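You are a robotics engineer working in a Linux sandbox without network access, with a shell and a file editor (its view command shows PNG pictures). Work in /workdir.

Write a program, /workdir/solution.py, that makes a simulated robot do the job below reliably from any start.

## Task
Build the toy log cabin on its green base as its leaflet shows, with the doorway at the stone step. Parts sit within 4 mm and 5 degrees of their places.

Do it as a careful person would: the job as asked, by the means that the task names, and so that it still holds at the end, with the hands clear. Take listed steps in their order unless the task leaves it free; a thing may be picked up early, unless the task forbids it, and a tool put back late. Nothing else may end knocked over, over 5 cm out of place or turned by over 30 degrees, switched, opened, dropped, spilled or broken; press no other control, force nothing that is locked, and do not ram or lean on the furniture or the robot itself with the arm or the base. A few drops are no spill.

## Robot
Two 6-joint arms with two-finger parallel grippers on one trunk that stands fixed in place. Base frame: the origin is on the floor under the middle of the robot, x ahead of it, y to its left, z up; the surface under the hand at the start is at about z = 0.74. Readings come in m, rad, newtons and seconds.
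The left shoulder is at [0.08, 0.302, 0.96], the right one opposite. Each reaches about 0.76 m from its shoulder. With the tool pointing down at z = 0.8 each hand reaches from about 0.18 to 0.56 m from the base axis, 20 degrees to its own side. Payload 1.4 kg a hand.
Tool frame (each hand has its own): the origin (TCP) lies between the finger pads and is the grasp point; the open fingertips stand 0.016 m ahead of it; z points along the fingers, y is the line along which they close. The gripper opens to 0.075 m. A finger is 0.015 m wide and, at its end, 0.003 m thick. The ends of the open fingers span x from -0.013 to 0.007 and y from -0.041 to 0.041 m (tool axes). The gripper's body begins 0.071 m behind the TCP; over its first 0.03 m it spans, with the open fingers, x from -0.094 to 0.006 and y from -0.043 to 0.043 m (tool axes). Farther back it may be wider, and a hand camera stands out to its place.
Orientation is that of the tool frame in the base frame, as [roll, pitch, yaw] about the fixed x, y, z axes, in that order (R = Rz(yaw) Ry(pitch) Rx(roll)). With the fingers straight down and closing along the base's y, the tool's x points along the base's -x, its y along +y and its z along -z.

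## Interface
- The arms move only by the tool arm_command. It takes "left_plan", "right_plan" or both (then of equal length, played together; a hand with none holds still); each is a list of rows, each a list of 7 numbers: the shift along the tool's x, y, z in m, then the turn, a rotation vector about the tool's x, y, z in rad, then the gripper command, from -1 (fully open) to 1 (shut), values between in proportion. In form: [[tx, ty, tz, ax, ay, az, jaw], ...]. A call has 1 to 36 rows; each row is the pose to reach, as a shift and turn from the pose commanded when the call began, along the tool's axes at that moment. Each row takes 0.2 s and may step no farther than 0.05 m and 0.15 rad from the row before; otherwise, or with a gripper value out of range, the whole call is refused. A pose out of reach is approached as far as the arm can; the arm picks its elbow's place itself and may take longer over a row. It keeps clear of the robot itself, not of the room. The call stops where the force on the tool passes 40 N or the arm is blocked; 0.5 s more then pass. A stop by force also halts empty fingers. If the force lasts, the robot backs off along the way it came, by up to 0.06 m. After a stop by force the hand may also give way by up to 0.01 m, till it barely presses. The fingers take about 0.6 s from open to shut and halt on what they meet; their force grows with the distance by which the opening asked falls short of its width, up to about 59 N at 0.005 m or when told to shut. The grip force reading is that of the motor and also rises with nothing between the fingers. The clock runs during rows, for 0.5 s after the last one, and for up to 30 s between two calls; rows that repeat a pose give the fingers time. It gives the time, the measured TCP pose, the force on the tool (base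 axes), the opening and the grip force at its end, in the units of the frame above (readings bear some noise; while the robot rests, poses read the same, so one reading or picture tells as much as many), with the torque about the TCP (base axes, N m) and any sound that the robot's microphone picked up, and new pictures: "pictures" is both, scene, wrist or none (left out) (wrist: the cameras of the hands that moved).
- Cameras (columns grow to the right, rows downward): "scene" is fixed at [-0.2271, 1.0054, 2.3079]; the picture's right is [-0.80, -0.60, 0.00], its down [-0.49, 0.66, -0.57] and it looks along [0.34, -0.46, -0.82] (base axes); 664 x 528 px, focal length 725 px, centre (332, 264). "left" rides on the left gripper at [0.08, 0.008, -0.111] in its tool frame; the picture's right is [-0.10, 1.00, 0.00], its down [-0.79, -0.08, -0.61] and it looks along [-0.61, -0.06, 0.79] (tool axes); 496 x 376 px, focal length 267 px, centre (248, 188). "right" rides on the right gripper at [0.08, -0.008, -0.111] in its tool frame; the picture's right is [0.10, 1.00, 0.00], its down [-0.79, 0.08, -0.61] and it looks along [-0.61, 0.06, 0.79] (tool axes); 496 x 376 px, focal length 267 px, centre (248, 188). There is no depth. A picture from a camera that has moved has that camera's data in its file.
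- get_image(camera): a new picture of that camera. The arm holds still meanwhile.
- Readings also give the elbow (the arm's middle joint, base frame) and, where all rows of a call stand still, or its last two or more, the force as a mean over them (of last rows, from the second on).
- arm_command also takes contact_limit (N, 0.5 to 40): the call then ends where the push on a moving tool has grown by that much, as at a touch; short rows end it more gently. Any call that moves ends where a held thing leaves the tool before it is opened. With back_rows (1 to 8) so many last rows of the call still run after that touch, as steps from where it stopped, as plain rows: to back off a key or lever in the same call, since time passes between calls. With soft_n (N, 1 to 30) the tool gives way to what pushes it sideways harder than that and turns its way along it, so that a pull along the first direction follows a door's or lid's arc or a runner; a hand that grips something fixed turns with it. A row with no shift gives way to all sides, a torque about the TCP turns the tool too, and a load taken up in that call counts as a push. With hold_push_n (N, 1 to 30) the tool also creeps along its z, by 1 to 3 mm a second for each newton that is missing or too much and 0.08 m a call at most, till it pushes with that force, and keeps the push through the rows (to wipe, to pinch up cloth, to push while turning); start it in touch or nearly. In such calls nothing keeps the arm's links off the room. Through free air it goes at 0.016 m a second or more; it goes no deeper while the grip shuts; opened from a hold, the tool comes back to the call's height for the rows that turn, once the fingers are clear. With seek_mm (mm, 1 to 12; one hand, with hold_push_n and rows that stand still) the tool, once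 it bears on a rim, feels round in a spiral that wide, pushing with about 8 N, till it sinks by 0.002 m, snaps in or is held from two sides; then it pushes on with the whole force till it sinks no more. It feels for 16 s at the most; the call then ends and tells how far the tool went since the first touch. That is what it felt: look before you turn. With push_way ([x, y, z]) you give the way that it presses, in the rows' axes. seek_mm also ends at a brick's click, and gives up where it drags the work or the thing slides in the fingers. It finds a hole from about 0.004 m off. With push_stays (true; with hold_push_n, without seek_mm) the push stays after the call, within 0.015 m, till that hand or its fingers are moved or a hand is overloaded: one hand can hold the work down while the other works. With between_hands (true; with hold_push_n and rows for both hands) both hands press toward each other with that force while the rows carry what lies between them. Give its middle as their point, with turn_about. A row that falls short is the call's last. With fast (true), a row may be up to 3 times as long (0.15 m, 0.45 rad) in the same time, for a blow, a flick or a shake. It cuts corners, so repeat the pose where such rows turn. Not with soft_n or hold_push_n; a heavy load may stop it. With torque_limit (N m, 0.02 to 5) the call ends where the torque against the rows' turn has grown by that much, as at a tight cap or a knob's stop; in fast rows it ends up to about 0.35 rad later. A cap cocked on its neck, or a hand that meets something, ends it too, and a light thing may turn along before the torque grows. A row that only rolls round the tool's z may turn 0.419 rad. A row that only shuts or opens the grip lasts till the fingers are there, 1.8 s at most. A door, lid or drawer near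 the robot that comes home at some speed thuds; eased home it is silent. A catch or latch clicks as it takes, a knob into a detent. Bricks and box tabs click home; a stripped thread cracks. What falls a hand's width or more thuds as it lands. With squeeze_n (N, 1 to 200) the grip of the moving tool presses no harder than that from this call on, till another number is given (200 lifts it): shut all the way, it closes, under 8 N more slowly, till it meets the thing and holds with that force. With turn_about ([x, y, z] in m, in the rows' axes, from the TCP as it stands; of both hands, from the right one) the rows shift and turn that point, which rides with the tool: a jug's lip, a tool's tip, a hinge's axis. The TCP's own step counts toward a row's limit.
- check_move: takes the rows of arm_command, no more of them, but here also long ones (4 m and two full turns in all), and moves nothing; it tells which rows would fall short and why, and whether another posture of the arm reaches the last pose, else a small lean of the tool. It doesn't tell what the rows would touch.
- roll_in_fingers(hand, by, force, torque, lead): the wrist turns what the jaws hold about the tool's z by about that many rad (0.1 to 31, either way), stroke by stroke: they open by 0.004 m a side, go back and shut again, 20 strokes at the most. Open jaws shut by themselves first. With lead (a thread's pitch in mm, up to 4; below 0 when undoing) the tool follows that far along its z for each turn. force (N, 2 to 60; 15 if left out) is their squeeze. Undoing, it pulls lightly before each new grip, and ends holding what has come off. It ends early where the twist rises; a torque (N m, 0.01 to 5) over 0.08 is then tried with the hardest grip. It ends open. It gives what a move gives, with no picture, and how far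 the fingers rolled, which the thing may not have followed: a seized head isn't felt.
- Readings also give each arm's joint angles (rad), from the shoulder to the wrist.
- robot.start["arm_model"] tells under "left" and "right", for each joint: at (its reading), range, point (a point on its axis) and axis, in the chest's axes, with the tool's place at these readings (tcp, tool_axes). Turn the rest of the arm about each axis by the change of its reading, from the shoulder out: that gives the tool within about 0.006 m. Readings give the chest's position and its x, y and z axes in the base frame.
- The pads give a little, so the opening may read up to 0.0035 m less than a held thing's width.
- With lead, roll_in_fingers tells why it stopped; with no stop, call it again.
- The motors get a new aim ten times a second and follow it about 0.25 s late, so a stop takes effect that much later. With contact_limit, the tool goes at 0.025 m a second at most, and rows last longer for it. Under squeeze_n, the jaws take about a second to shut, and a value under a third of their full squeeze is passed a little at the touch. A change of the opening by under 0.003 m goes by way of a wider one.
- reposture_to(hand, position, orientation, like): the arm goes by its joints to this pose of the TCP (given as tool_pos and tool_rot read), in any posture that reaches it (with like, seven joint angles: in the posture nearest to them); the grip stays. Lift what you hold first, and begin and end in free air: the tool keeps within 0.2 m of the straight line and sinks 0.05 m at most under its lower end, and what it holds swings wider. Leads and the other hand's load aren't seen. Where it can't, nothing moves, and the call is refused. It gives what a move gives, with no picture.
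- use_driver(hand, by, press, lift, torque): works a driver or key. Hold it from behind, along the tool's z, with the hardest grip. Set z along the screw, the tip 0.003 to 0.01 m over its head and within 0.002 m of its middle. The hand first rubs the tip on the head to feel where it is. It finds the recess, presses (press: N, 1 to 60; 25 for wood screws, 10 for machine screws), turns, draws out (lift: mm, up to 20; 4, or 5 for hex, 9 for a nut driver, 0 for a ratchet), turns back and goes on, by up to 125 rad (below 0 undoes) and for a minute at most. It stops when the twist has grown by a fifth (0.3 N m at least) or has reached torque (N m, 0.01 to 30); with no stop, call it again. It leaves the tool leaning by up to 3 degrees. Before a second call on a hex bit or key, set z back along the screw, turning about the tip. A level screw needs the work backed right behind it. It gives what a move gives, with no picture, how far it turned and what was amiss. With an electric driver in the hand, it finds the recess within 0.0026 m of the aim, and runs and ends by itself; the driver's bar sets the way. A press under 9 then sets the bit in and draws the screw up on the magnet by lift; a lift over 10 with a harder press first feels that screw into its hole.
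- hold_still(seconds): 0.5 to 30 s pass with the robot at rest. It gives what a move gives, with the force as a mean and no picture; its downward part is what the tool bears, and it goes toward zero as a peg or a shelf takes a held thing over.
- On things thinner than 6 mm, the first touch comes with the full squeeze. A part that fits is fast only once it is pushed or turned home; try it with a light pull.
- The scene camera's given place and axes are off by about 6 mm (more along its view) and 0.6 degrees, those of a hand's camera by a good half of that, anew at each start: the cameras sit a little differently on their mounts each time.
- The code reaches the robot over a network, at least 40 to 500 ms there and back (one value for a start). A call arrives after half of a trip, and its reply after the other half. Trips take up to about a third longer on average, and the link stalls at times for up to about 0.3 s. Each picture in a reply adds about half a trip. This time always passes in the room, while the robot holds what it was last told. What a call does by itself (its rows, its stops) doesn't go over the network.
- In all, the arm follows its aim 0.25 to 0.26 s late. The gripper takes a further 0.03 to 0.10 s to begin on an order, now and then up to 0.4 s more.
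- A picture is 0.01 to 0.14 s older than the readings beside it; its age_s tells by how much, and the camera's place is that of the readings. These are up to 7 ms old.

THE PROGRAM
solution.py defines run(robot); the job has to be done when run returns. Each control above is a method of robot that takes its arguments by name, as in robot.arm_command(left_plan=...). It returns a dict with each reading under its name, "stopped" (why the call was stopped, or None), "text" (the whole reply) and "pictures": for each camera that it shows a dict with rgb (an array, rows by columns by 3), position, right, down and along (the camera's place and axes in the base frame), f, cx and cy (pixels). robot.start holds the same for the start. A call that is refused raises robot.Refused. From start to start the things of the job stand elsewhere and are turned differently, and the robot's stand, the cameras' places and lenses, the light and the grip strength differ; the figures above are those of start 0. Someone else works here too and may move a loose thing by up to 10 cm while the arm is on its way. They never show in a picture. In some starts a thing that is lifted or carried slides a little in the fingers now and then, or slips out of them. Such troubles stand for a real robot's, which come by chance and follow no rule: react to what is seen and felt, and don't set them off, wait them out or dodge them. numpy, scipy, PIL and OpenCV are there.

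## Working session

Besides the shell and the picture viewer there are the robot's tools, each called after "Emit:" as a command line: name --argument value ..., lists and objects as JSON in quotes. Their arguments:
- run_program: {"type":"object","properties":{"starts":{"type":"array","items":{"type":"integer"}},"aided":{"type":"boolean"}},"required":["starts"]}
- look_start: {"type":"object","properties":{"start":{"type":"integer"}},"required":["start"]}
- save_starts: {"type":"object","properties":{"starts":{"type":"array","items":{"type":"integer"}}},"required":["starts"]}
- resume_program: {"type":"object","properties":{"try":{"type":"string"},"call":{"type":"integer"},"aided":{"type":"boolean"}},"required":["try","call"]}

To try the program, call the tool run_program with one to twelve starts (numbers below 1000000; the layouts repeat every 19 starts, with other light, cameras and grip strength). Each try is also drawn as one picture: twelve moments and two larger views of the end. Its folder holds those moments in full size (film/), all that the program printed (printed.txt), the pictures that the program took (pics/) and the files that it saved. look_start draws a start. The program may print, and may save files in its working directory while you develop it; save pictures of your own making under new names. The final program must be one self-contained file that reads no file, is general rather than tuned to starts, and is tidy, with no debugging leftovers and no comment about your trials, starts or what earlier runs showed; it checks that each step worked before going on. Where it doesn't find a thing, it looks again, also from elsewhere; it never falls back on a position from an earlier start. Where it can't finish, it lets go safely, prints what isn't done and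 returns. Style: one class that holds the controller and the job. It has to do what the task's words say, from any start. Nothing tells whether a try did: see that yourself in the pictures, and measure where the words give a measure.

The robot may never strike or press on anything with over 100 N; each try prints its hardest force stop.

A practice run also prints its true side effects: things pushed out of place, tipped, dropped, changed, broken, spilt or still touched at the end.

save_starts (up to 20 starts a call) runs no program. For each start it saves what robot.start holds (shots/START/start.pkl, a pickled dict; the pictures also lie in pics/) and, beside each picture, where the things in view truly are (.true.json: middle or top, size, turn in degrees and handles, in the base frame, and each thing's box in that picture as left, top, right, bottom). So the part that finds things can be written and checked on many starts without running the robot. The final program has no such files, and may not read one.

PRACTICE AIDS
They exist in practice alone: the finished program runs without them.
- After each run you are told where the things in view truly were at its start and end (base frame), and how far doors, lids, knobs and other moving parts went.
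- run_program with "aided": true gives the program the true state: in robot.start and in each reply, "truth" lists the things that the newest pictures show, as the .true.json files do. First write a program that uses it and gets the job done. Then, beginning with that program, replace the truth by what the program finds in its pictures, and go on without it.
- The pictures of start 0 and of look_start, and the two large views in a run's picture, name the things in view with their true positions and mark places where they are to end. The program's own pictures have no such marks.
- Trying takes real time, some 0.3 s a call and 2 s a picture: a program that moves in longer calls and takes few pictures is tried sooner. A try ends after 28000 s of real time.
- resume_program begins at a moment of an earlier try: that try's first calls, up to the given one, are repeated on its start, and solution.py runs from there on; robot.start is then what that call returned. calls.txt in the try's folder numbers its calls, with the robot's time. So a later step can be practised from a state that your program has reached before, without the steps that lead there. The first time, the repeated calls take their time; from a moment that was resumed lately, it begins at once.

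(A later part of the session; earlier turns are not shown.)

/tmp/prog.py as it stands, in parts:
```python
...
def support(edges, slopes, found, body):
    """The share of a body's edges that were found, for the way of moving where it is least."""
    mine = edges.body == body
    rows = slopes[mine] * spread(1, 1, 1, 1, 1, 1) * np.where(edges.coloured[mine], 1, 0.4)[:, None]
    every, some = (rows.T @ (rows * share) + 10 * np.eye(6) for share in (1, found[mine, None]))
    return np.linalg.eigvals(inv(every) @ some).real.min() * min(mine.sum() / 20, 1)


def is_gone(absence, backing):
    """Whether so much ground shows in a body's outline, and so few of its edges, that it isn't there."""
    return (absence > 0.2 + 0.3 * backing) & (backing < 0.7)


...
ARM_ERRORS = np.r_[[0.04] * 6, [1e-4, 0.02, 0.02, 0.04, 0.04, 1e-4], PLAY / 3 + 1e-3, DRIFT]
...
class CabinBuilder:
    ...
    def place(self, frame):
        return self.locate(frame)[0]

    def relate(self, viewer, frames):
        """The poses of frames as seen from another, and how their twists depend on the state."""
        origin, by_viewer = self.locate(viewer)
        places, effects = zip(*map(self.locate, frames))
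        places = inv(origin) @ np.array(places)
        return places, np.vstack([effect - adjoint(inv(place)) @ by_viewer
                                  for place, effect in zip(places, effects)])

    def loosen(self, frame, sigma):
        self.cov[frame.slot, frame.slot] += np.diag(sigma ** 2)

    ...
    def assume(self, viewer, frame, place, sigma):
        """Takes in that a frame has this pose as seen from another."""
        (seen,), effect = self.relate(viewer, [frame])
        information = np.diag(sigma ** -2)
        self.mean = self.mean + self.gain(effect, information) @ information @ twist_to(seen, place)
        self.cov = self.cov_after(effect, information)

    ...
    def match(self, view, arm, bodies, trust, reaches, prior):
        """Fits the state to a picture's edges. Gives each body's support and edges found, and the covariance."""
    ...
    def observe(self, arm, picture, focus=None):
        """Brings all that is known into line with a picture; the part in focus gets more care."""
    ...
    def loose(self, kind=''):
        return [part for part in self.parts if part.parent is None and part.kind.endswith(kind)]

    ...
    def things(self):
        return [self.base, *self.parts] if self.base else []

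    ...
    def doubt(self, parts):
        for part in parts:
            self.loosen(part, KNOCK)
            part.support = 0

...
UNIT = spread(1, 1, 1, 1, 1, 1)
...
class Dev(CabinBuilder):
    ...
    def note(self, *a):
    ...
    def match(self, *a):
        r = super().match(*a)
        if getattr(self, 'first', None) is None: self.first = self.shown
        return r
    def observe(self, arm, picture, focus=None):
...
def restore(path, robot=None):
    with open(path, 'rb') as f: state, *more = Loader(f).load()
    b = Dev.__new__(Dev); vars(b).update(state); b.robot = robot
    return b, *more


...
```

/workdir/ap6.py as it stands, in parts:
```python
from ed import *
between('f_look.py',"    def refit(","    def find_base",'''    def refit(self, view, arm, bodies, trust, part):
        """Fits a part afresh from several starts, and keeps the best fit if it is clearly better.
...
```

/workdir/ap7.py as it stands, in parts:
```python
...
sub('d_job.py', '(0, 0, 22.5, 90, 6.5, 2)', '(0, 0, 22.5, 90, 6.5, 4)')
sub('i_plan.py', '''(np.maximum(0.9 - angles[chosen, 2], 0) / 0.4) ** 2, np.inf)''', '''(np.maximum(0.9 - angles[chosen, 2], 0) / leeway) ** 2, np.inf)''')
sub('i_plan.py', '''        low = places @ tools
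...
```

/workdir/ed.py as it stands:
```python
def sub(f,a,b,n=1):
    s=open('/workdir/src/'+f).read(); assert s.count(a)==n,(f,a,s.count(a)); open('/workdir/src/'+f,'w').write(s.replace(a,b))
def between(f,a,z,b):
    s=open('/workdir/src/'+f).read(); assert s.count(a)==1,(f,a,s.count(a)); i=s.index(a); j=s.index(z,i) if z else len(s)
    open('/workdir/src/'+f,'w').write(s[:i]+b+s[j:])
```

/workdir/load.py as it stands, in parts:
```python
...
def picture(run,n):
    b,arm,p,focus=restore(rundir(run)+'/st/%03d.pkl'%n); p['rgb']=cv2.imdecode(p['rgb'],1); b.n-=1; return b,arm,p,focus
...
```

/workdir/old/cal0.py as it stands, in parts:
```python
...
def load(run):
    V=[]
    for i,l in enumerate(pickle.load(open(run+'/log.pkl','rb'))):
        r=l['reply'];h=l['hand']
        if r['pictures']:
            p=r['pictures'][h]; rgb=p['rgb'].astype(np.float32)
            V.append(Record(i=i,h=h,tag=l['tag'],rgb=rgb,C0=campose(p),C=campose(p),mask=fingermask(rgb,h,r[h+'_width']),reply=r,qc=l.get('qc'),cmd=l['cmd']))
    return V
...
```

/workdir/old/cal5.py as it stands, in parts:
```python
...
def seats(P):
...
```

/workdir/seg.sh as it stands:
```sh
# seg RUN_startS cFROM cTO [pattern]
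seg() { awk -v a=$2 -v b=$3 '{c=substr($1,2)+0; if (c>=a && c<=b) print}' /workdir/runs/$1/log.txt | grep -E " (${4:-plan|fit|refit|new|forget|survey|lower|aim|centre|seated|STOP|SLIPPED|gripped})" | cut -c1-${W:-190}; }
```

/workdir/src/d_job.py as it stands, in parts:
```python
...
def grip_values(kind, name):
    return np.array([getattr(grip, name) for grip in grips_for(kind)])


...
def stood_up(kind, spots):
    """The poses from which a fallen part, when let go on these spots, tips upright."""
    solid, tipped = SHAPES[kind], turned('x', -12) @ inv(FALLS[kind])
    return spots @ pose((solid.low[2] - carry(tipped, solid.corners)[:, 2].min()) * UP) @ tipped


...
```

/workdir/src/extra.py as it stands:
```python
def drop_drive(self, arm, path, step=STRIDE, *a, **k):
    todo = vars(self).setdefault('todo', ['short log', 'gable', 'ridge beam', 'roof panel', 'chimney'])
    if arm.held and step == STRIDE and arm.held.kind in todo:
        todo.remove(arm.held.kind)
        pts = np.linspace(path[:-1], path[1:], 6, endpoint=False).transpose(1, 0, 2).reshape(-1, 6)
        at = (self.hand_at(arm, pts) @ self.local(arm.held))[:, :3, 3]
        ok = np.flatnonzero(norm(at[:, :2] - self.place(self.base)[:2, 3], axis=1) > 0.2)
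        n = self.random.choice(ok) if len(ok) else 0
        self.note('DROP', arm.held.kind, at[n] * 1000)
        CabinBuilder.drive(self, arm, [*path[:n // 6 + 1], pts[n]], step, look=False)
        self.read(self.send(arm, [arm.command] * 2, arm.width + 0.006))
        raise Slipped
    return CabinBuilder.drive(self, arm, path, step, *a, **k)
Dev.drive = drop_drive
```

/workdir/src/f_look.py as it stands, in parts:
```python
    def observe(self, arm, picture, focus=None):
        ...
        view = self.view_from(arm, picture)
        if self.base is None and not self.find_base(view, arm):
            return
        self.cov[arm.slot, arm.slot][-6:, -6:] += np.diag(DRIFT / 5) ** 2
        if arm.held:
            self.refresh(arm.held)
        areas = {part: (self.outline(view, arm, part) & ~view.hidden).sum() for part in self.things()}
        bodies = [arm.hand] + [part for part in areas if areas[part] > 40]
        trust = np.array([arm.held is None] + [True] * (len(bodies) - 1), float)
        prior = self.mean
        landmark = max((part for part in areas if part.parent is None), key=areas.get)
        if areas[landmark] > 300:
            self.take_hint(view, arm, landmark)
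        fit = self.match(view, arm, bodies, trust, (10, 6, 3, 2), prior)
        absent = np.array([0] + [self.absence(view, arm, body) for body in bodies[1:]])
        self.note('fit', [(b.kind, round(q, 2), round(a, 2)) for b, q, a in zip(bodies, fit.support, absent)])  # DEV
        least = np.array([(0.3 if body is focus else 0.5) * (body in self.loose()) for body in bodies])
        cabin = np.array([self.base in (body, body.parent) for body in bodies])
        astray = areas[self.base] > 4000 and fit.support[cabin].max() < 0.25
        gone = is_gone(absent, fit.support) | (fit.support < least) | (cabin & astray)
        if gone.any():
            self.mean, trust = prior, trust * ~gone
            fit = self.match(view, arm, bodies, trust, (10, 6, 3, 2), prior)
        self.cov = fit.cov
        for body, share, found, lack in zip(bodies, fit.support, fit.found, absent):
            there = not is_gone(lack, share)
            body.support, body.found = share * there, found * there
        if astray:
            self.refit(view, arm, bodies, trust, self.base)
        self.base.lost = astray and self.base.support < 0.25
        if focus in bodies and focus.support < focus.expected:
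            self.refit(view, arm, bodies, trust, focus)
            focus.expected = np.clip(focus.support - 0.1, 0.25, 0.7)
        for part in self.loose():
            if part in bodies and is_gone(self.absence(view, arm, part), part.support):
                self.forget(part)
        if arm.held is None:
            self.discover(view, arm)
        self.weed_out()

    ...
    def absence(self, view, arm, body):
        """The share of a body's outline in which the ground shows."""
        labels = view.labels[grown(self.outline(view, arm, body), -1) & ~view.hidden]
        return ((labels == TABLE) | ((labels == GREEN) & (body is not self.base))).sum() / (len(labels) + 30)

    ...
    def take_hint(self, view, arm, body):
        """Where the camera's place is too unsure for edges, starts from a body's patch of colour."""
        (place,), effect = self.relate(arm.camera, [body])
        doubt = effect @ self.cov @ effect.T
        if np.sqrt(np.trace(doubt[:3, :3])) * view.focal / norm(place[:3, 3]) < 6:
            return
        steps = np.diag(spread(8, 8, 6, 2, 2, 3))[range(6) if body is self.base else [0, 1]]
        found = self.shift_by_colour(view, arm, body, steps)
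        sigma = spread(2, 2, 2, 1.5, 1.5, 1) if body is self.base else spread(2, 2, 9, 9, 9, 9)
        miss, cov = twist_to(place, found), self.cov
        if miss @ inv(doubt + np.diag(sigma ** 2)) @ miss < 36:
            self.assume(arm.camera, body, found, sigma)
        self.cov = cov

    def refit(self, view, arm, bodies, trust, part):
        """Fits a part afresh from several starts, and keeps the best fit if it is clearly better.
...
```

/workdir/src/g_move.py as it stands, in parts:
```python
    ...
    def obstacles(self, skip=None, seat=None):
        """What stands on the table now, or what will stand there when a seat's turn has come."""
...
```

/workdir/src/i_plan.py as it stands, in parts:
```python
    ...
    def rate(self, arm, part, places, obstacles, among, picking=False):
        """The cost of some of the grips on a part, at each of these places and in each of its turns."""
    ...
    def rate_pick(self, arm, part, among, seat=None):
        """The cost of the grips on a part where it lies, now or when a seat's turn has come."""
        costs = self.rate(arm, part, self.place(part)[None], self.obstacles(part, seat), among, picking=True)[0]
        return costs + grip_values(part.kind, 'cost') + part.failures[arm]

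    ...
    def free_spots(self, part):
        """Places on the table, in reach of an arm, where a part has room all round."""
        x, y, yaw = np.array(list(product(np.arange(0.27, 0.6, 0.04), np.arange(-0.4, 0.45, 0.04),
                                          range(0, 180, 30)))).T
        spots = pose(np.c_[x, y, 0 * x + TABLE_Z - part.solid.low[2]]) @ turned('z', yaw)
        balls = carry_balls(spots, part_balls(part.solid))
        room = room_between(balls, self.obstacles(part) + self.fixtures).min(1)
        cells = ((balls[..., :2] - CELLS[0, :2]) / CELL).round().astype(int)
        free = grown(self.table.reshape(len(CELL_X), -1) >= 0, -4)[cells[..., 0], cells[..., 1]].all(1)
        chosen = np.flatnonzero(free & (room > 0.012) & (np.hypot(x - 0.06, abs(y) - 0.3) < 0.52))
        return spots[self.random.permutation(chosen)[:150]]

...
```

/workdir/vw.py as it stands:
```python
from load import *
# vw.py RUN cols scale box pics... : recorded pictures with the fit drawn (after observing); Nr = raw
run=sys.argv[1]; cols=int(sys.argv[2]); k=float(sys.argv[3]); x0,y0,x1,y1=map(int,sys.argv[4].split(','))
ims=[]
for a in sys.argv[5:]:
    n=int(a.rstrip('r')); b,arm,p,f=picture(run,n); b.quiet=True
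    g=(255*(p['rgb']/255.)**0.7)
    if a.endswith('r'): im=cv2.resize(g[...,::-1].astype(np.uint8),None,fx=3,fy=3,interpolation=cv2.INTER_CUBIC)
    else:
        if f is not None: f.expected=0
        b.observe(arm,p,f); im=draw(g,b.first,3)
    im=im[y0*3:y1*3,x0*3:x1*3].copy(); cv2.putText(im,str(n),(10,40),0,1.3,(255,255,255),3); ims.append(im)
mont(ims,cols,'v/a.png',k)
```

```bash
cd /workdir && grep -E " (seen|base) " runs/025_start2001/log.txt | head -24; python3 vw.py 025_start2001 3 0.42 0,0,496,260 1 2 3 4 5 7; cat src/c_arms.py; cat load.py
```

```text
c2 p1 base 0.05
c2 p1 seen left 0.8s [ 7.4  6.8 -1.6 -2.7  2.1  1. ]
c3 p2 seen left 0.2s [-3.2 -0.2 -1.1  0.3 -0.7  1.4]
c4 p3 seen left 0.2s [ 1.5 -0.6  2.4 -0.1 -0.2 -0.7]
c6 p4 seen right 0.4s [ 11.3   1.2 -13.7   0.3  -0.2   1.9]
c7 p5 refit base 0.08 146.0 29.0 [ 22.1 -18.3   0.   -0.   -0.    5.1]
c7 p5 refit base 0.07 144.0 29.0 [10.8 -1.   0.  -0.   0.   0.8]
c7 p5 refit base 0.04 66.0 29.0 [ 1.  -2.  -0.  -0.  -0.   1.6]
c7 p5 refit base 0.07 147.0 29.0 [11.3 -1.1  0.  -0.   0.   0.8]
c7 p5 seen right 0.6s [ 0. -0.  0. -0.  0.  0.]
c8 p6 seen right 0.3s [ 1.7 -2.7  6.3  0.4  0.6  0.4]
c9 p7 refit base 0.3 146.0 9.0 [ 18.9 -21.5   0.   -0.   -0.    3.1]
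c9 p7 refit base 0.12 35.0 9.0 [-10.2  -5.4  -0.    0.    0.    2.8]
c9 p7 refit base 0.12 32.0 9.0 [-11.   -5.4  -0.    0.    0.    2.8]
c9 p7 refit base 0.16 49.0 9.0 [ 9.6 -6.3 -0.   0.   0.   4.2]
c9 p7 seen right 0.7s [ 0.5 -0.   2.2 -0.2  0.2 -0. ]
c10 p8 seen right 0.3s [ 0.5  0.2  2.1  0.9 -0.1 -0.2]
c11 p9 seen right 0.3s [-2.3 -0.8  0.3  0.1 -0.5  1.3]
c13 p10 seen left 0.5s [-7.6 -2.9 -0.6  0.4 -0.9 -0.3]
c15 p11 refit base 0.39 170.0 61.0 [  7.2 -19.4   0.   -0.   -0.    3.1]
c15 p11 refit base 0.28 155.0 170.0 [ 3.2  3.3  0.  -0.  -0.   4.7]
c15 p11 refit base 0.29 161.0 170.0 [ 3.   2.9  0.  -0.  -0.   4.2]
c15 p11 refit base 0.28 130.0 170.0 [ 3.8  2.9  0.  -0.  -0.   4.1]
c15 p11 seen right 0.8s [ 0.7 -3.4  2.1 -0.2  1.3  0.3]


# The arms. Their readings list seven joints, of which six move.

JOINTS = [0, 1, 3, 4, 5, 6]
DOWN = turned('y', 180)
STRIDE, CREEP = 0.042, 0.009
LEAST_BEND, TRAVEL_BEND = 0.55, 0.8
SHOULDER, FOLD = np.eye(6)[1], np.array([0, -0.5, 1, -0.5, 0, 0])
SIGHT = np.linspace((70, 0, -95, 5), (20, 0, -20, 5), 4) * MM
SAG = np.array([1, 4, 3, 0, 0, 0]) * 1e-3
PLAY = np.array([2, 3, 0.5, 6, 5, 13]) * 1e-3
DRIFT = np.array([3, 3, 4, 6, 6, 7]) * 1e-3
ARM_ERRORS = np.r_[[0.04] * 6, [1e-4, 0.02, 0.02, 0.04, 0.04, 1e-4], PLAY / 3 + 1e-3, DRIFT]


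def squared_up(columns, position):
    left, _, right = np.linalg.svd(columns)
    result = pose(position)
    result[:3, :3] = left @ right
    return result


def arm_chain(start, name):
    model = start['arm_model'][name]
    chest = squared_up(np.transpose(start['chest axes']), start['chest position'])
    at, limits, points, axes = (np.array(model[key])[JOINTS] for key in ('at', 'range', 'point', 'axis'))
    points, axes = carry(chest, points), unit(axes @ chest[:3, :3].T)
    screws = np.zeros((6, 4, 4))
    screws[:, :3, :3], screws[:, :3, 3] = skew(axes), np.cross(points, axes)
    return Record(at=at, limits=limits + [0.1, -0.1], points=points, axes=axes, screws=screws,
                  tool=chest @ squared_up(np.transpose(model['tool_axes']), model['tcp']))


def camera_mount(side):
    return squared_up([[-0.0977 * side, -0.7865, -0.6098], [0.9952, -0.0772 * side, -0.0599 * side],
                       [0, -0.6128, 0.7903]], [0.0804, 0.0077 * side, -0.1103])


def forward(chain, angles):
    """The tool's pose, its twist for each joint's turn (as columns), and a point on each joint."""
    turn = (angles - chain.at)[..., None, None]
    turns = np.eye(4) + np.sin(turn) * chain.screws + (1 - np.cos(turn)) * (chain.screws @ chain.screws)
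    links = np.stack(list(accumulate(np.moveaxis(turns, -3, 0), np.matmul)), -3)
    tool = links[..., -1, :, :] @ chain.tool
    points = carry(links, chain.points[:, None])[..., 0, :]
    axes = (links[..., :3, :3] @ chain.axes[..., None])[..., 0]
    shifts = np.cross(axes, tool[..., None, :3, 3] - points)
    twists = np.concatenate([shifts @ tool[..., :3, :3], axes @ tool[..., :3, :3]], -1)
    return tool, np.swapaxes(twists, -1, -2), points


def joint_limits(chain, bend=LEAST_BEND):
    """The lowest and highest angles to use. With its elbow nearly straight an arm swings."""
    return np.maximum(chain.limits[:, 0], [-9, -9, bend, -9, -9, -9]), chain.limits[:, 1]


def inverse(chain, goals, bend):
    """The joint angles that come nearest to each tool pose, and whether they reach it."""
    layout, goals = goals.shape[:-2], goals.reshape(-1, 4, 4)
    low, high = joint_limits(chain, bend)
    way = goals[:, :2, 3] - chain.points[0, :2]
    angles = np.tile([0, 0.7, 1.4, 0.8, 1.57, 0], (len(goals), 1))
    angles[:, 0] = np.arctan2(way[:, 1], way[:, 0]) * chain.axes[0, 2]
    weights = np.array([1, 1, 1, 0.3, 0.3, 0.3])
    busy, misses = np.arange(len(goals)), np.zeros((len(goals), 6))
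    for _ in range(24):
        tool, twists, _ = forward(chain, angles[busy])
        misses[busy] = twist_to(tool, goals[busy]) * weights
        rows, miss = np.swapaxes(twists, 1, 2) * weights, misses[busy, :, None]
        rows *= np.where((rows @ miss)[..., 0] > 0, angles[busy] < high, angles[busy] > low)[..., None]
        step = np.linalg.solve(rows @ np.swapaxes(rows, 1, 2) + 2e-4 * np.eye(6), rows @ miss)[..., 0]
        size = abs(step).max(1)
        angles[busy] = np.clip(angles[busy] + step / np.maximum(1, size[:, None] / 0.4), low, high)
        busy = busy[size > 1e-4]
    return angles.reshape(*layout, 6), norm(misses, axis=1).reshape(layout) < 0.3 * MM


def joint_readings(chain, reply, name):
    """An arm's joint angles, refined by the finer reading of its tool's pose."""
    angles = np.array(reply[name + '_joint angles'])[JOINTS]
    roll, pitch, yaw = pose(turn=np.diag(reply[name + '_tool_rot']))
    tool, twists, _ = forward(chain, angles)
    miss = twist_to(tool, pose(reply[name + '_tool_pos']) @ yaw @ pitch @ roll)
    rows = twists.T * [60, 60, 60, 1.5, 1.5, 1.5]
    return angles + np.linalg.solve(rows @ twists + np.eye(6), rows @ miss)


def dead_band(chain, angles):
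    """How far a command has to lead each joint to move it. Friction grows with the load."""
    points = forward(chain, angles)[2][:, :2]
    return np.r_[5, 62 * norm(points[4] - points[1:3], axis=1), 17.5, 15.5, 13.5] * 1e-3


def jitter(angles):
    """How far each joint is apt to miss a small move."""
    return np.array([2.3, 6, 14 / min(angles[2], 1.6) ** 2, 3.5, 2.2, 2]) * 1e-3


def joint_steps(chain, start, end, step):
    """Joint angles from start to end, so close that the tool steps no farther than a row may."""
    speeds = forward(chain, np.linspace(start, end, 5))[1] @ (end - start)
    rows = max(norm(speeds[:, :3], axis=1).max() / step, norm(speeds[:, 3:], axis=1).max() / 0.14,
               abs(end - start)[2] / (0.14 * start[2] * end[2]))
    return list(np.linspace(start, end, int(rows + 0.99) + 1)[1:])


def error_terms(chain, angles, lag):
    """How each joint's offset, sag, backlash and drift add to its reading."""
    tool, twists, _ = forward(chain, angles)
    return np.hstack([np.eye(6), np.diag(tool[2, :3] @ twists[:3]), -np.diag(lag), np.eye(6)])


def hand_pose(position, yaw, lean=0, roll=0):
    """A tool pose; at zero angles it points down with its camera toward -x. It leans toward +x."""
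    return pose(position) @ turned('z', yaw) @ turned('x', roll) @ turned('y', -np.asarray(lean)) @ DOWN


def carry_balls(frames, balls):
    """Like carry, for balls (x, y, z, radius)."""
    points = carry(frames, balls[..., :3])
    return np.concatenate([points, np.broadcast_to(balls[..., 3:], (*points.shape[:-1], 1))], -1)


def part_balls(solid):
    """Points spread over the box round a part, as balls of no size."""
    x, y, z = zip(solid.low, solid.high)
    return np.array([(*point, 0) for point in product(np.linspace(*x, 9), np.linspace(*y, 3), z)])


def room_between(clouds, obstacles):
    """For several clouds of balls, the gap between each ball and the nearest (shape, pose)."""
    gaps = np.full(clouds.shape[:2], 0.05)
    low, high = (clouds[..., :3] - clouds[..., 3:]).min(1), (clouds[..., :3] + clouds[..., 3:]).max(1)
    for solid, place in obstacles:
        corners = carry(place, solid.corners)
        near = ((corners.max(0) + 0.03 > low) & (corners.min(0) - 0.03 < high)).all(1)
        local = carry(inv(place), clouds[near, :, :3])
        for hull in solid.hulls:
            gaps[near] = np.minimum(gaps[near], -depth_in(hull, local) - clouds[near, :, 3])
    return gaps
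import os; os.environ["OMP_NUM_THREADS"]=os.environ["OPENBLAS_NUM_THREADS"]="1"
import glob,pickle,time,sys
_src=''.join(open(f).read() for f in sorted(glob.glob('/workdir/src/[a-z]_*.py'))+['/workdir/src/dev.py'])
open('/tmp/prog.py','w').write(_src)
exec(compile(_src,'/tmp/prog.py','exec'))
from mont import mont
Dev.saving=False; Dev.quiet=False
PAL=np.array([(200,120,60),(0,200,0),(0,200,255),(0,70,150),(0,0,255),(128,128,128)],np.uint8)
def rundir(n): return '/workdir/runs/'+n if '_' in str(n) else glob.glob('/workdir/runs/%03d_*'%int(n))[0]
def picture(run,n):
    b,arm,p,focus=restore(rundir(run)+'/st/%03d.pkl'%n); p['rgb']=cv2.imdecode(p['rgb'],1); b.n-=1; return b,arm,p,focus
def crop(run,n,box,k,gamma=0.6):
    b,arm,p,f=picture(run,n); x0,y0,x1,y1=box
    im=(255*(p['rgb'][y0:y1,x0:x1,::-1]/255.)**gamma).astype(np.uint8)
    return cv2.resize(im,None,fx=k,fy=k,interpolation=cv2.INTER_CUBIC)
```

View /workdir/v/a.png

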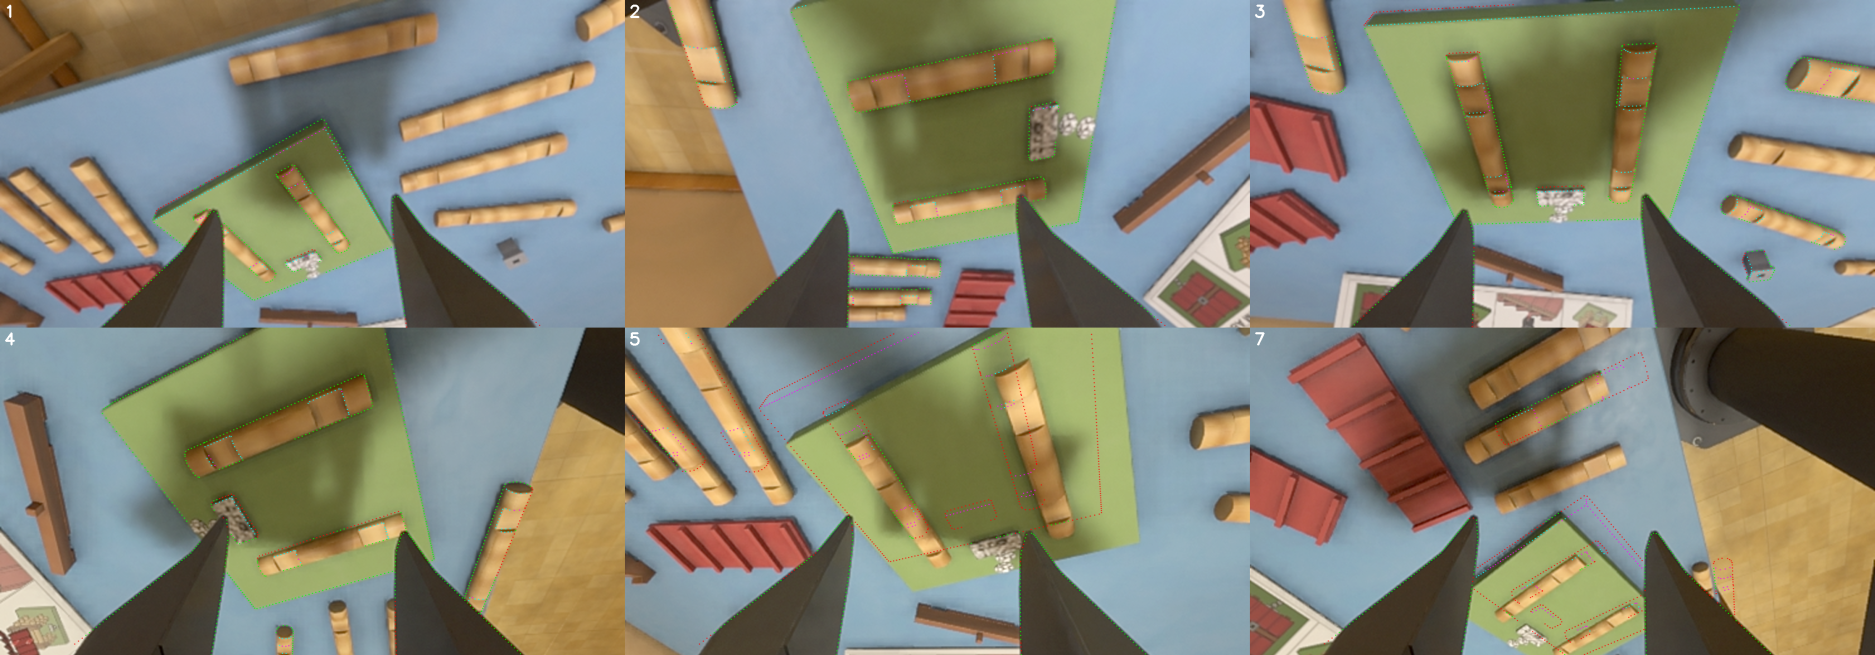

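```bash
cd /workdir && cat > t.py <<'EOF'
from load import *
np.set_printoptions(precision=3)
for n in (3,4,5):
    b,arm,p,f=picture('025_start2001',n)
    def show(t):
        print(t,n,arm.name,'ang',arm.angles,'\n  off',b.mean[arm.slot][:6],'sd',np.sqrt(np.diag(b.cov))[arm.slot][:6],'\n  sag',b.mean[arm.slot][6:12],'par',b.mean[arm.parent.slot]/UNIT)
        print('  ',[(q.kind[:3],b.place(q)[:2,3].round(3).tolist()) for q in b.things()])
    show('before'); 
    (place,), effect = b.relate(arm.camera, [b.base]); d=effect@b.cov@effect.T; print('doubt',np.sqrt(np.diag(d))/UNIT, 'age',p.get('age_s'))
    b.observe(arm,p,f); show('after')
c=pickle.load(open('runs/025_start2001/calls.pkl','rb'))
for x in c[3:8]: print(x[0],x[1],len(x[2].get('right_plan',[])),len(x[2].get('left_plan',[])),x[3]['right_joint angles'],x[3]['clock'])
EOF
python3 t.py; grep -E "^c[4-8] .* (drive|travel)" runs/025_start2001/log.txt
```

```text
before 3 left ang [0.743 1.049 0.539 1.336 1.784 1.023] 
  off [ 0.005 -0.002  0.011  0.043  0.01  -0.017] sd [0.016 0.018 0.024 0.019 0.009 0.018] 
  sag [-0.     0.002 -0.001  0.    -0.002  0.   ] par [ 1.629 -0.278  2.834  0.09   0.082 -0.048]
   [('bas', [0.497, -0.041]), ('lon', [0.331, 0.069]), ('lon', [0.418, 0.2]), ('med', [0.423, -0.201]), ('med', [0.414, -0.262]), ('lon', [0.572, 0.229]), ('chi', [0.648, 0.245])]
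doubt [4.294 3.984 3.03  0.63  0.654 0.586] age 0.04
c0 p3 fit han:0.78 bas:0.31 lon:0.93 med:0.98 lon:0.96 chi:0.81/0.14
c0 p3 seen left 0.2s [ 1.547 -0.599  2.351 -0.083 -0.185 -0.734]
after 3 left ang [0.743 1.049 0.539 1.336 1.784 1.023] 
  off [ 0.01   0.006  0.001  0.044  0.014 -0.006] sd [0.014 0.014 0.018 0.018 0.008 0.015] 
  sag [-0.    -0.001 -0.     0.002 -0.002  0.   ] par [ 1.553  0.721  3.472  0.029  0.095 -0.051]
   [('bas', [0.497, -0.041]), ('lon', [0.331, 0.068]), ('lon', [0.418, 0.199]), ('med', [0.423, -0.201]), ('med', [0.415, -0.263]), ('lon', [0.571, 0.229]), ('chi', [0.648, 0.246])]
before 4 right ang [ 0.542  0.978  0.686  1.34   1.498 -0.874] 
  off [ 0. -0. -0. -0. -0. -0.] sd [0.04 0.04 0.04 0.04 0.04 0.04] 
  sag [-0.  0.  0. -0. -0. -0.] par [-0. -0. -0.  0. -0. -0.]
   [('bas', [0.497, -0.041]), ('lon', [0.331, 0.068]), ('lon', [0.418, 0.199]), ('med', [0.423, -0.201]), ('med', [0.415, -0.263]), ('lon', [0.571, 0.229]), ('chi', [0.648, 0.246])]
doubt [26.109 25.577 23.992  3.984  2.618  3.429] age 0.017
c0 p4 fit han:0.66 bas:0.77 lon:0.54 lon:0.97 chi:0.0
c0 p4 forget long log
c0 p4 forget chimney
c0 p4 new ridge beam 0.88 0.42 0
c0 p4 seen right 0.3s [ 11.345   1.231 -13.721   0.348  -0.196   1.918]
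after 4 right ang [ 0.542  0.978  0.686  1.34   1.498 -0.874] 
  off [-0.018 -0.021  0.002  0.017 -0.001  0.014] sd [0.018 0.023 0.032 0.022 0.015 0.022] 
  sag [ 0.     0.002 -0.    -0.    -0.    -0.   ] par [-1.651 -1.199  0.993  0.091 -0.157 -0.075]
   [('bas', [0.497, -0.04]), ('lon', [0.331, 0.068]), ('lon', [0.418, 0.199]), ('med', [0.424, -0.201]), ('med', [0.416, -0.262])]
before 5 right ang [0.639 0.841 0.97  1.168 1.774 0.862] 
  off [-0.018 -0.021  0.002  0.017 -0.001  0.014] sd [0.018 0.023 0.032 0.022 0.015 0.022] 
  sag [ 0.     0.002 -0.    -0.    -0.    -0.   ] par [-1.651 -1.199  0.993  0.091 -0.157 -0.075]
   [('bas', [0.497, -0.04]), ('lon', [0.331, 0.068]), ('lon', [0.418, 0.199]), ('med', [0.424, -0.201]), ('med', [0.416, -0.262])]
doubt [5.441 5.628 3.952 1.111 1.029 0.853] age 0.046
c0 p5 fit han:0.73 bas:0.04/0.15 med:0.16/0.12 med:0.37
c0 p5 refit base 0.08 146.0 29.0 [ 22.086 -18.343   0.002  -0.001  -0.002   5.098]
c0 p5 refit base 0.07 144.0 29.0 [10.781 -0.983  0.001 -0.001  0.003  0.757]
c0 p5 refit base 0.04 66.0 29.0 [ 0.993 -1.994 -0.001 -0.001 -0.001  1.624]
c0 p5 refit base 0.07 147.0 29.0 [11.279 -1.067  0.001 -0.001  0.003  0.796]
c0 p5 forget medium log
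c0 p5 seen right 0.5s [ 0.019 -0.006  0.008 -0.022  0.023  0.009]
after 5 right ang [0.639 0.841 0.97  1.168 1.774 0.862] 
  off [-0.018 -0.021  0.002  0.017 -0.001  0.014] sd [0.018 0.023 0.032 0.022 0.015 0.021] 
  sag [ 0.     0.002 -0.    -0.    -0.    -0.   ] par [-1.654 -1.208  0.989  0.092 -0.157 -0.075]
   [('bas', [0.497, -0.04]), ('lon', [0.331, 0.068]), ('lon', [0.418, 0.199]), ('med', [0.416, -0.262])]
4 arm_command 0 28 [-0.272, -0.087, 0.0, 1.984, 1.232, 1.559, -0.093] 18.1
5 arm_command 0 21 [-0.272, -0.087, 0.0, 1.986, 1.232, 1.559, -0.093] 23.1
6 arm_command 21 0 [0.541, 0.977, 0.0, 0.686, 1.34, 1.497, -0.874] 28.3
7 arm_command 19 0 [0.639, 0.841, 0.0, 0.97, 1.168, 1.773, 0.862] 33.2
8 arm_command 12 0 [0.169, 0.295, 0.0, 1.529, 1.203, 1.901, 1.183] 37.2
c4 p2 drive 28 [ 1  1 -1  1  1  1] [-2.  -0.5 -0.6 -5.9 -0.4 -1. ] 
c4 p3 travel 1 0
c5 p3 drive 21 [-1 -1  1  1 -1 -1] [ -1.9  10.  -16.   -0.1   1.4   2.4] 
c5 p3 travel 27 199
c6 p3 drive 21 [ 1  1 -1  1 -1 -1] [   5.7  -21.9   62.2 -101.9   -3.1   -0.1] 
c6 p4 travel 1 0
c7 p4 drive 19 [ 1 -1  1 -1  1  1] [-3.3  9.2 -2.9  2.1 -3.7 -2. ] 
c7 p5 travel 1 0
c8 p5 drive 12 [-1 -1  1  1  1  1] [-8.2  5.1  5.5 -6.  -3.7 -2.8] 
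c8 p6 travel 1 0
```

```bash
cd /workdir && ls runs/025_start2002/st | grep seat14; . ./seg.sh; seg 025_start2002 344 400 "plan|gripped|lower"; cat > t.py <<'EOF'
from load import *
b,=restore('runs/025_start2002/st/seat14_c387.pkl')
part=b.loose('ridge beam')[0]; seat=b.seats[14]; print(part.kind,b.place(part).round(3))
r=grip_values(part.kind,'rights')
for arm in b.arms:
    c=b.rate_pick(arm,part,r|~r); print(arm.name,c[0][r],c[0][~r].min())
    spots=b.free_spots(part); c=b.rate(arm,part,stood_up(part.kind,spots),b.obstacles(part),r); print(len(spots),np.sort(c.min((1,2)))[:10])
EOF
python3 t.py
```

```text
seat14_c333.pkl
seat14_c343.pkl
seat14_c356.pkl
seat14_c374.pkl
seat14_c387.pkl
seat14_c400.pkl
seat14_c414.pkl
seat14_c427.pkl
seat14_c440.pkl
seat14_c454.pkl
seat14_c468.pkl
seat14_c481.pkl
seat14_c494.pkl
seat14_c507.pkl
seat14_c520.pkl
seat14_c534.pkl
seat14_c547.pkl
c344 p156 plan fallen ridge beam left 14.3 [0.693, 0.414] (20, 0, 0, 45, 0, 0) [0.55, 0.32]
c348 p157 gripped 22.2 of 21.7
c354 p161 lower [-1.246, 0.065] [-1.8  0.1  0.3  0.1  0.6 -0.2] 0.87
c356 p162 plan fallen ridge beam left 11.8 [0.548, 0.319] (20, 0, 0, 10, 0, 0) [0.55, 0.32]
c359 p163 gripped 22.3 of 21.7
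c367 p167 lower [0.801, -0.389] [ 0.7 -0.8  4.5 -0.1  0.4  0. ] 0.75
c372 p169 lower [-2.834, 1.223] [-1.4  0.7  2.4  0.1  1.2 -0.1] 0.75
c374 p170 plan fallen ridge beam left 11.8 [0.549, 0.32] (20, 0, 0, 10, 0, 0) [0.55, 0.32]
c377 p171 gripped 22.0 of 21.7
c385 p175 lower [0.617, -0.595] [ 1.  -1.   1.5 -0.5  0.7 -0.1] 0.62
c387 p176 plan fallen ridge beam left 11.9 [0.552, 0.321] (20, 0, 0, 10, 0, 0) [0.55, 0.32]
c390 p177 gripped 22.1 of 21.7
c398 p181 lower [-0.255, -0.113] [ 0.5 -0.5  3.  -0.4  1.6 -0.3] 0.71
c400 p182 plan fallen ridge beam left 11.8 [0.552, 0.321] (20, 0, 0, 10, 0, 0) [0.55, 0.32]
fallen ridge beam [[ 0.9 -0.5  0.   0.6]
 [ 0.5  0.9 -0.   0.3]
 [-0.   0.   1.   0.7]
 [ 0.   0.   0.   1. ]]
left [1.6 0.8] 0.05697742305016174
110 [inf inf inf inf inf inf inf inf inf inf]
right [inf inf] inf
110 [ 0.  0.  0.  0. inf inf inf inf inf inf]
```

```bash
cd /workdir && : > src/extra.py && cat > t.py <<'EOF'
from ed import *
sub('i_plan.py', "range(0, 180, 30)))).T", "range(0, 360, 30)))).T")
between('f_look.py', "        trust = np.array([arm.held is None] + [True]", "        self.cov = fit.cov\n        for body, share", '''        trust = np.array([arm.held is None] + [True] * (len(bodies) - 1), float)
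        cabin = np.array([self.base in (body, body.parent) for body in bodies])
        loose = np.array([body in self.loose() for body in bodies])
        prior, cov = self.mean, self.cov
        landmark = max((part for part in areas if part.parent is None), key=areas.get)
        start = self.take_hint(view, arm, landmark) if areas[landmark] > 300 else prior
        fit = self.match(view, arm, bodies, trust, (10, 6, 3, 2), prior)
        astray = areas[self.base] > 4000 and fit.support[cabin].max() < 0.25

        # If the loose parts are off along with the cabin, the fault lies with the arm.
        if astray:
            self.mean, self.cov = prior, cov.copy()
            self.loosen(arm, ARM_ERRORS)
            again = self.take_hint(view, arm, self.base)
            other = self.match(view, arm, bodies, trust, (10, 6, 3, 2), prior)
            self.note('astray', other.support[cabin].max(), other.found[loose].sum(), fit.found[loose].sum())  # DEV
            if other.support[cabin].max() > 0.4 and other.found[loose].sum() > fit.found[loose].sum() + 25:
                start, fit, cov, astray = again, other, self.cov, False
            self.cov = cov
        absent = np.array([0] + [self.absence(view, arm, body) for body in bodies[1:]])
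        self.note('fit', [(b.kind, round(q, 2), round(a, 2)) for b, q, a in zip(bodies, fit.support, absent)])  # DEV
        least = np.array([0.3 if body is focus else 0.5 for body in bodies]) * loose
        gone = is_gone(absent, fit.support) | (fit.support < least) | (cabin & astray)
        if gone.any():
            self.mean, trust = start, trust * ~gone
            fit = self.match(view, arm, bodies, trust, (10, 6, 3, 2), prior)
''')
sub('f_look.py', '''        if np.sqrt(np.trace(doubt[:3, :3])) * view.focal / norm(place[:3, 3]) < 6:
            return
''', '''        if np.sqrt(np.trace(doubt[:3, :3])) * view.focal / norm(place[:3, 3]) < 6:
            return self.mean
''')
sub('f_look.py', '''            self.assume(arm.camera, body, found, sigma)
        self.cov = cov
''', '''            self.assume(arm.camera, body, found, sigma)
        self.cov = cov
        return self.mean
''')
EOF
python3 t.py; cat > t.py <<'EOF'
from load import *
np.set_printoptions(precision=3)
for n in (4,5,7,11,15,18,23,26,27):
    b,arm,p,f=picture('025_start2001',n)
    b.observe(arm,p,f); print(arm.name,b.mean[arm.slot][:6])
EOF
python3 t.py
```

```text
c0 p4 fit han:0.66 bas:0.77 lon:0.54 lon:0.97 chi:0.0
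c0 p4 new ridge beam 0.95 1.0 0
c0 p4 seen right 0.4s [24.009  6.435 -2.457 -2.926  4.151  4.653]
right [-0.031 -0.001  0.025  0.059  0.014  0.04 ]
c0 p5 astray 0.7976938312282733 228.0 29.0
c0 p5 fit han:0.74 bas:0.8 med:0.94 med:0.99
c0 p5 seen right 0.3s [  5.311 -11.366  17.576   5.48    3.043   2.373]
right [-0.038  0.025 -0.011  0.076  0.007  0.053]
c0 p7 astray 0.6202264151417375 132.0 65.0
c0 p7 fit han:0.83 bas:0.62 lon:0.95 med:0.84
c0 p7 new medium log 0.99 0.97 0
c0 p7 new chimney 0.87 0.49 1
c0 p7 seen right 0.4s [ 7.461  8.424  3.527 -3.197  4.088  3.198]
right [-0.01   0.008 -0.002  0.081  0.01   0.073]
c0 p11 astray 0.662061630606342 144.0 184.0
c0 p11 fit han:0.83 bas:0.2 lon:0.35 med:0.81/0.12 med:0.85/0.14
c0 p11 refit base 0.39 170.0 61.0 [  7.161 -19.415   0.002  -0.004  -0.005   3.131]
c0 p11 refit base 0.28 155.0 170.0 [ 3.156  3.267  0.004 -0.002 -0.006  4.663]
c0 p11 refit base 0.29 161.0 170.0 [ 2.95   2.89   0.004 -0.002 -0.005  4.232]
c0 p11 refit base 0.28 130.0 170.0 [ 3.794  2.934  0.004 -0.002 -0.005  4.082]
c0 p11 new medium log 0.97 0.9 1
c0 p11 new medium log 0.98 0.95 0
c0 p11 seen right 0.9s [ 0.742 -3.366  2.067 -0.241  1.284  0.32 ]
right [ 0.009 -0.032  0.027  0.027  0.008  0.043]
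c0 p15 astray 0.21171076410946116 229.0 225.0
c0 p15 fit han:0.79 bas:0.12 med:0.64 med:0.97 med:0.98 med:0.99
c0 p15 refit base 0.38 223.0 112.0 [-3.248  3.213  0.005 -0.006 -0.003  0.189]
c0 p15 refit base 0.37 219.0 223.0 [-3.259  3.149  0.005 -0.006 -0.003  0.189]
c0 p15 refit base 0.37 221.0 223.0 [-3.384  3.13   0.005 -0.006 -0.003  0.205]
c0 p15 refit base 0.32 161.0 223.0 [-0.596  0.877  0.003 -0.005 -0.002 -1.87 ]
c0 p15 new gable 0.94 0.84 0
c0 p15 new roof panel 0.97 0.96 0
c0 p15 new roof panel 0.94 0.95 0
c0 p15 new ridge beam 0.98 0.96 0
c0 p15 seen right 0.9s [ 0.396  2.793  4.643 -0.401  1.829  0.695]
right [ 0.025 -0.026  0.012  0.063  0.008  0.068]
c0 p18 astray 0.7922561494171888 404.0 492.0
c0 p18 fit han:0.77 bas:0.2 lon:1.0 med:0.09 lon:0.97 lon:0.98 chi:0.99/0.52 med:0.37/0.04 gab:0.58 roo:0.58 roo:0.64 rid:0.59/0.17
c0 p18 refit base 0.74 254.0 146.0 [-0.113 16.817 -0.003  0.003 -0.003 -2.378]
c0 p18 refit base 0.23 176.0 254.0 [-1.021 -0.487 -0.001  0.    -0.001 -1.878]
c0 p18 refit base 0.23 177.0 254.0 [-1.393 -4.055 -0.001  0.    -0.    -2.02 ]
c0 p18 forget medium log
c0 p18 forget medium log
c0 p18 forget gable
c0 p18 forget ridge beam
c0 p18 new short log 0.99 0.99 0
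c0 p18 seen left 1.1s [-1.286  2.288 -0.148 -0.431 -0.294 -0.243]
left [ 0.02   0.006 -0.003  0.052  0.007  0.015]
c0 p23 astray 0.9532732726515842 105.0 342.0
c0 p23 fit han:0.17 bas:0.14 med:0.98/0.16 gab:0.99/0.13 fal:0.92/0.11 med:0.65/0.48 gab:0.96/0.12
c0 p23 refit base 0.56 63.0 8.0 [  1.394 -18.821   0.002  -0.      0.001   2.044]
c0 p23 refit base 0.17 31.0 63.0 [ 1.08  -1.428  0.001 -0.     0.     1.759]
c0 p23 refit base 0.07 2.0 63.0 [-3.998 -2.301  0.    -0.     0.     0.449]
c0 p23 refit base 0.18 33.0 63.0 [ 1.046 -1.102  0.    -0.    -0.     1.799]
c0 p23 new roof panel 0.97 0.98 0
c0 p23 new roof panel 0.97 0.94 0
c0 p23 seen right 1.0s [ 0.776 -0.962  3.402  0.725  0.714  0.044]
right [ 0.017 -0.016  0.003  0.08   0.006  0.062]
c0 p26 astray 0.10053874600054051 382.0 144.0
c0 p26 fit han:0.47 bas:0.06/0.06 lon:0.41 lon:0.32/0.05 lon:0.57 chi:0.78/0.28 sho:0.71 sho:0.76 sho:0.83 lon:0.14
c0 p26 refit base 0.15 177.0 61.0 [18.833 -0.042  0.005 -0.002 -0.001 -0.324]
c0 p26 refit base 0.08 66.0 61.0 [ 1.544  0.222  0.     0.    -0.    -0.568]
c0 p26 refit base 0.07 61.0 61.0 [ 1.172  0.179  0.     0.    -0.    -0.528]
c0 p26 refit base 0.08 83.0 61.0 [11.112  0.346  0.001 -0.001 -0.    -0.591]
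c0 p26 forget long log
c0 p26 forget short log
c0 p26 new ridge beam 0.94 0.78 0
c0 p26 new fallen ridge beam 0.87 0.69 1
c0 p26 new long log 0.99 0.9 1
c0 p26 new long log 0.95 0.91 1
c0 p26 new short log 1.0 0.98 0
c0 p26 new chimney 0.85 0.97 0
c0 p26 seen right 1.3s [ 1.152  3.453  1.49  -0.688  0.408 -0.025]
right [ 0.016 -0.017 -0.002  0.084  0.008  0.062]
c0 p27 fit han:0.75 bas:0.13/0.86 lon:0.2/0.36 lon:0.47/0.26 chi:0.91/0.09 sho:0.94 sho:0.97 sho:0.98 sho:0.28/0.96
c0 p27 forget long log
c0 p27 forget short log
c0 p27 seen left 0.3s [-0.194 -0.76  -0.775  0.266 -0.046 -0.227]
left [ 0.027 -0.003 -0.002  0.055  0.008  0.021]
```

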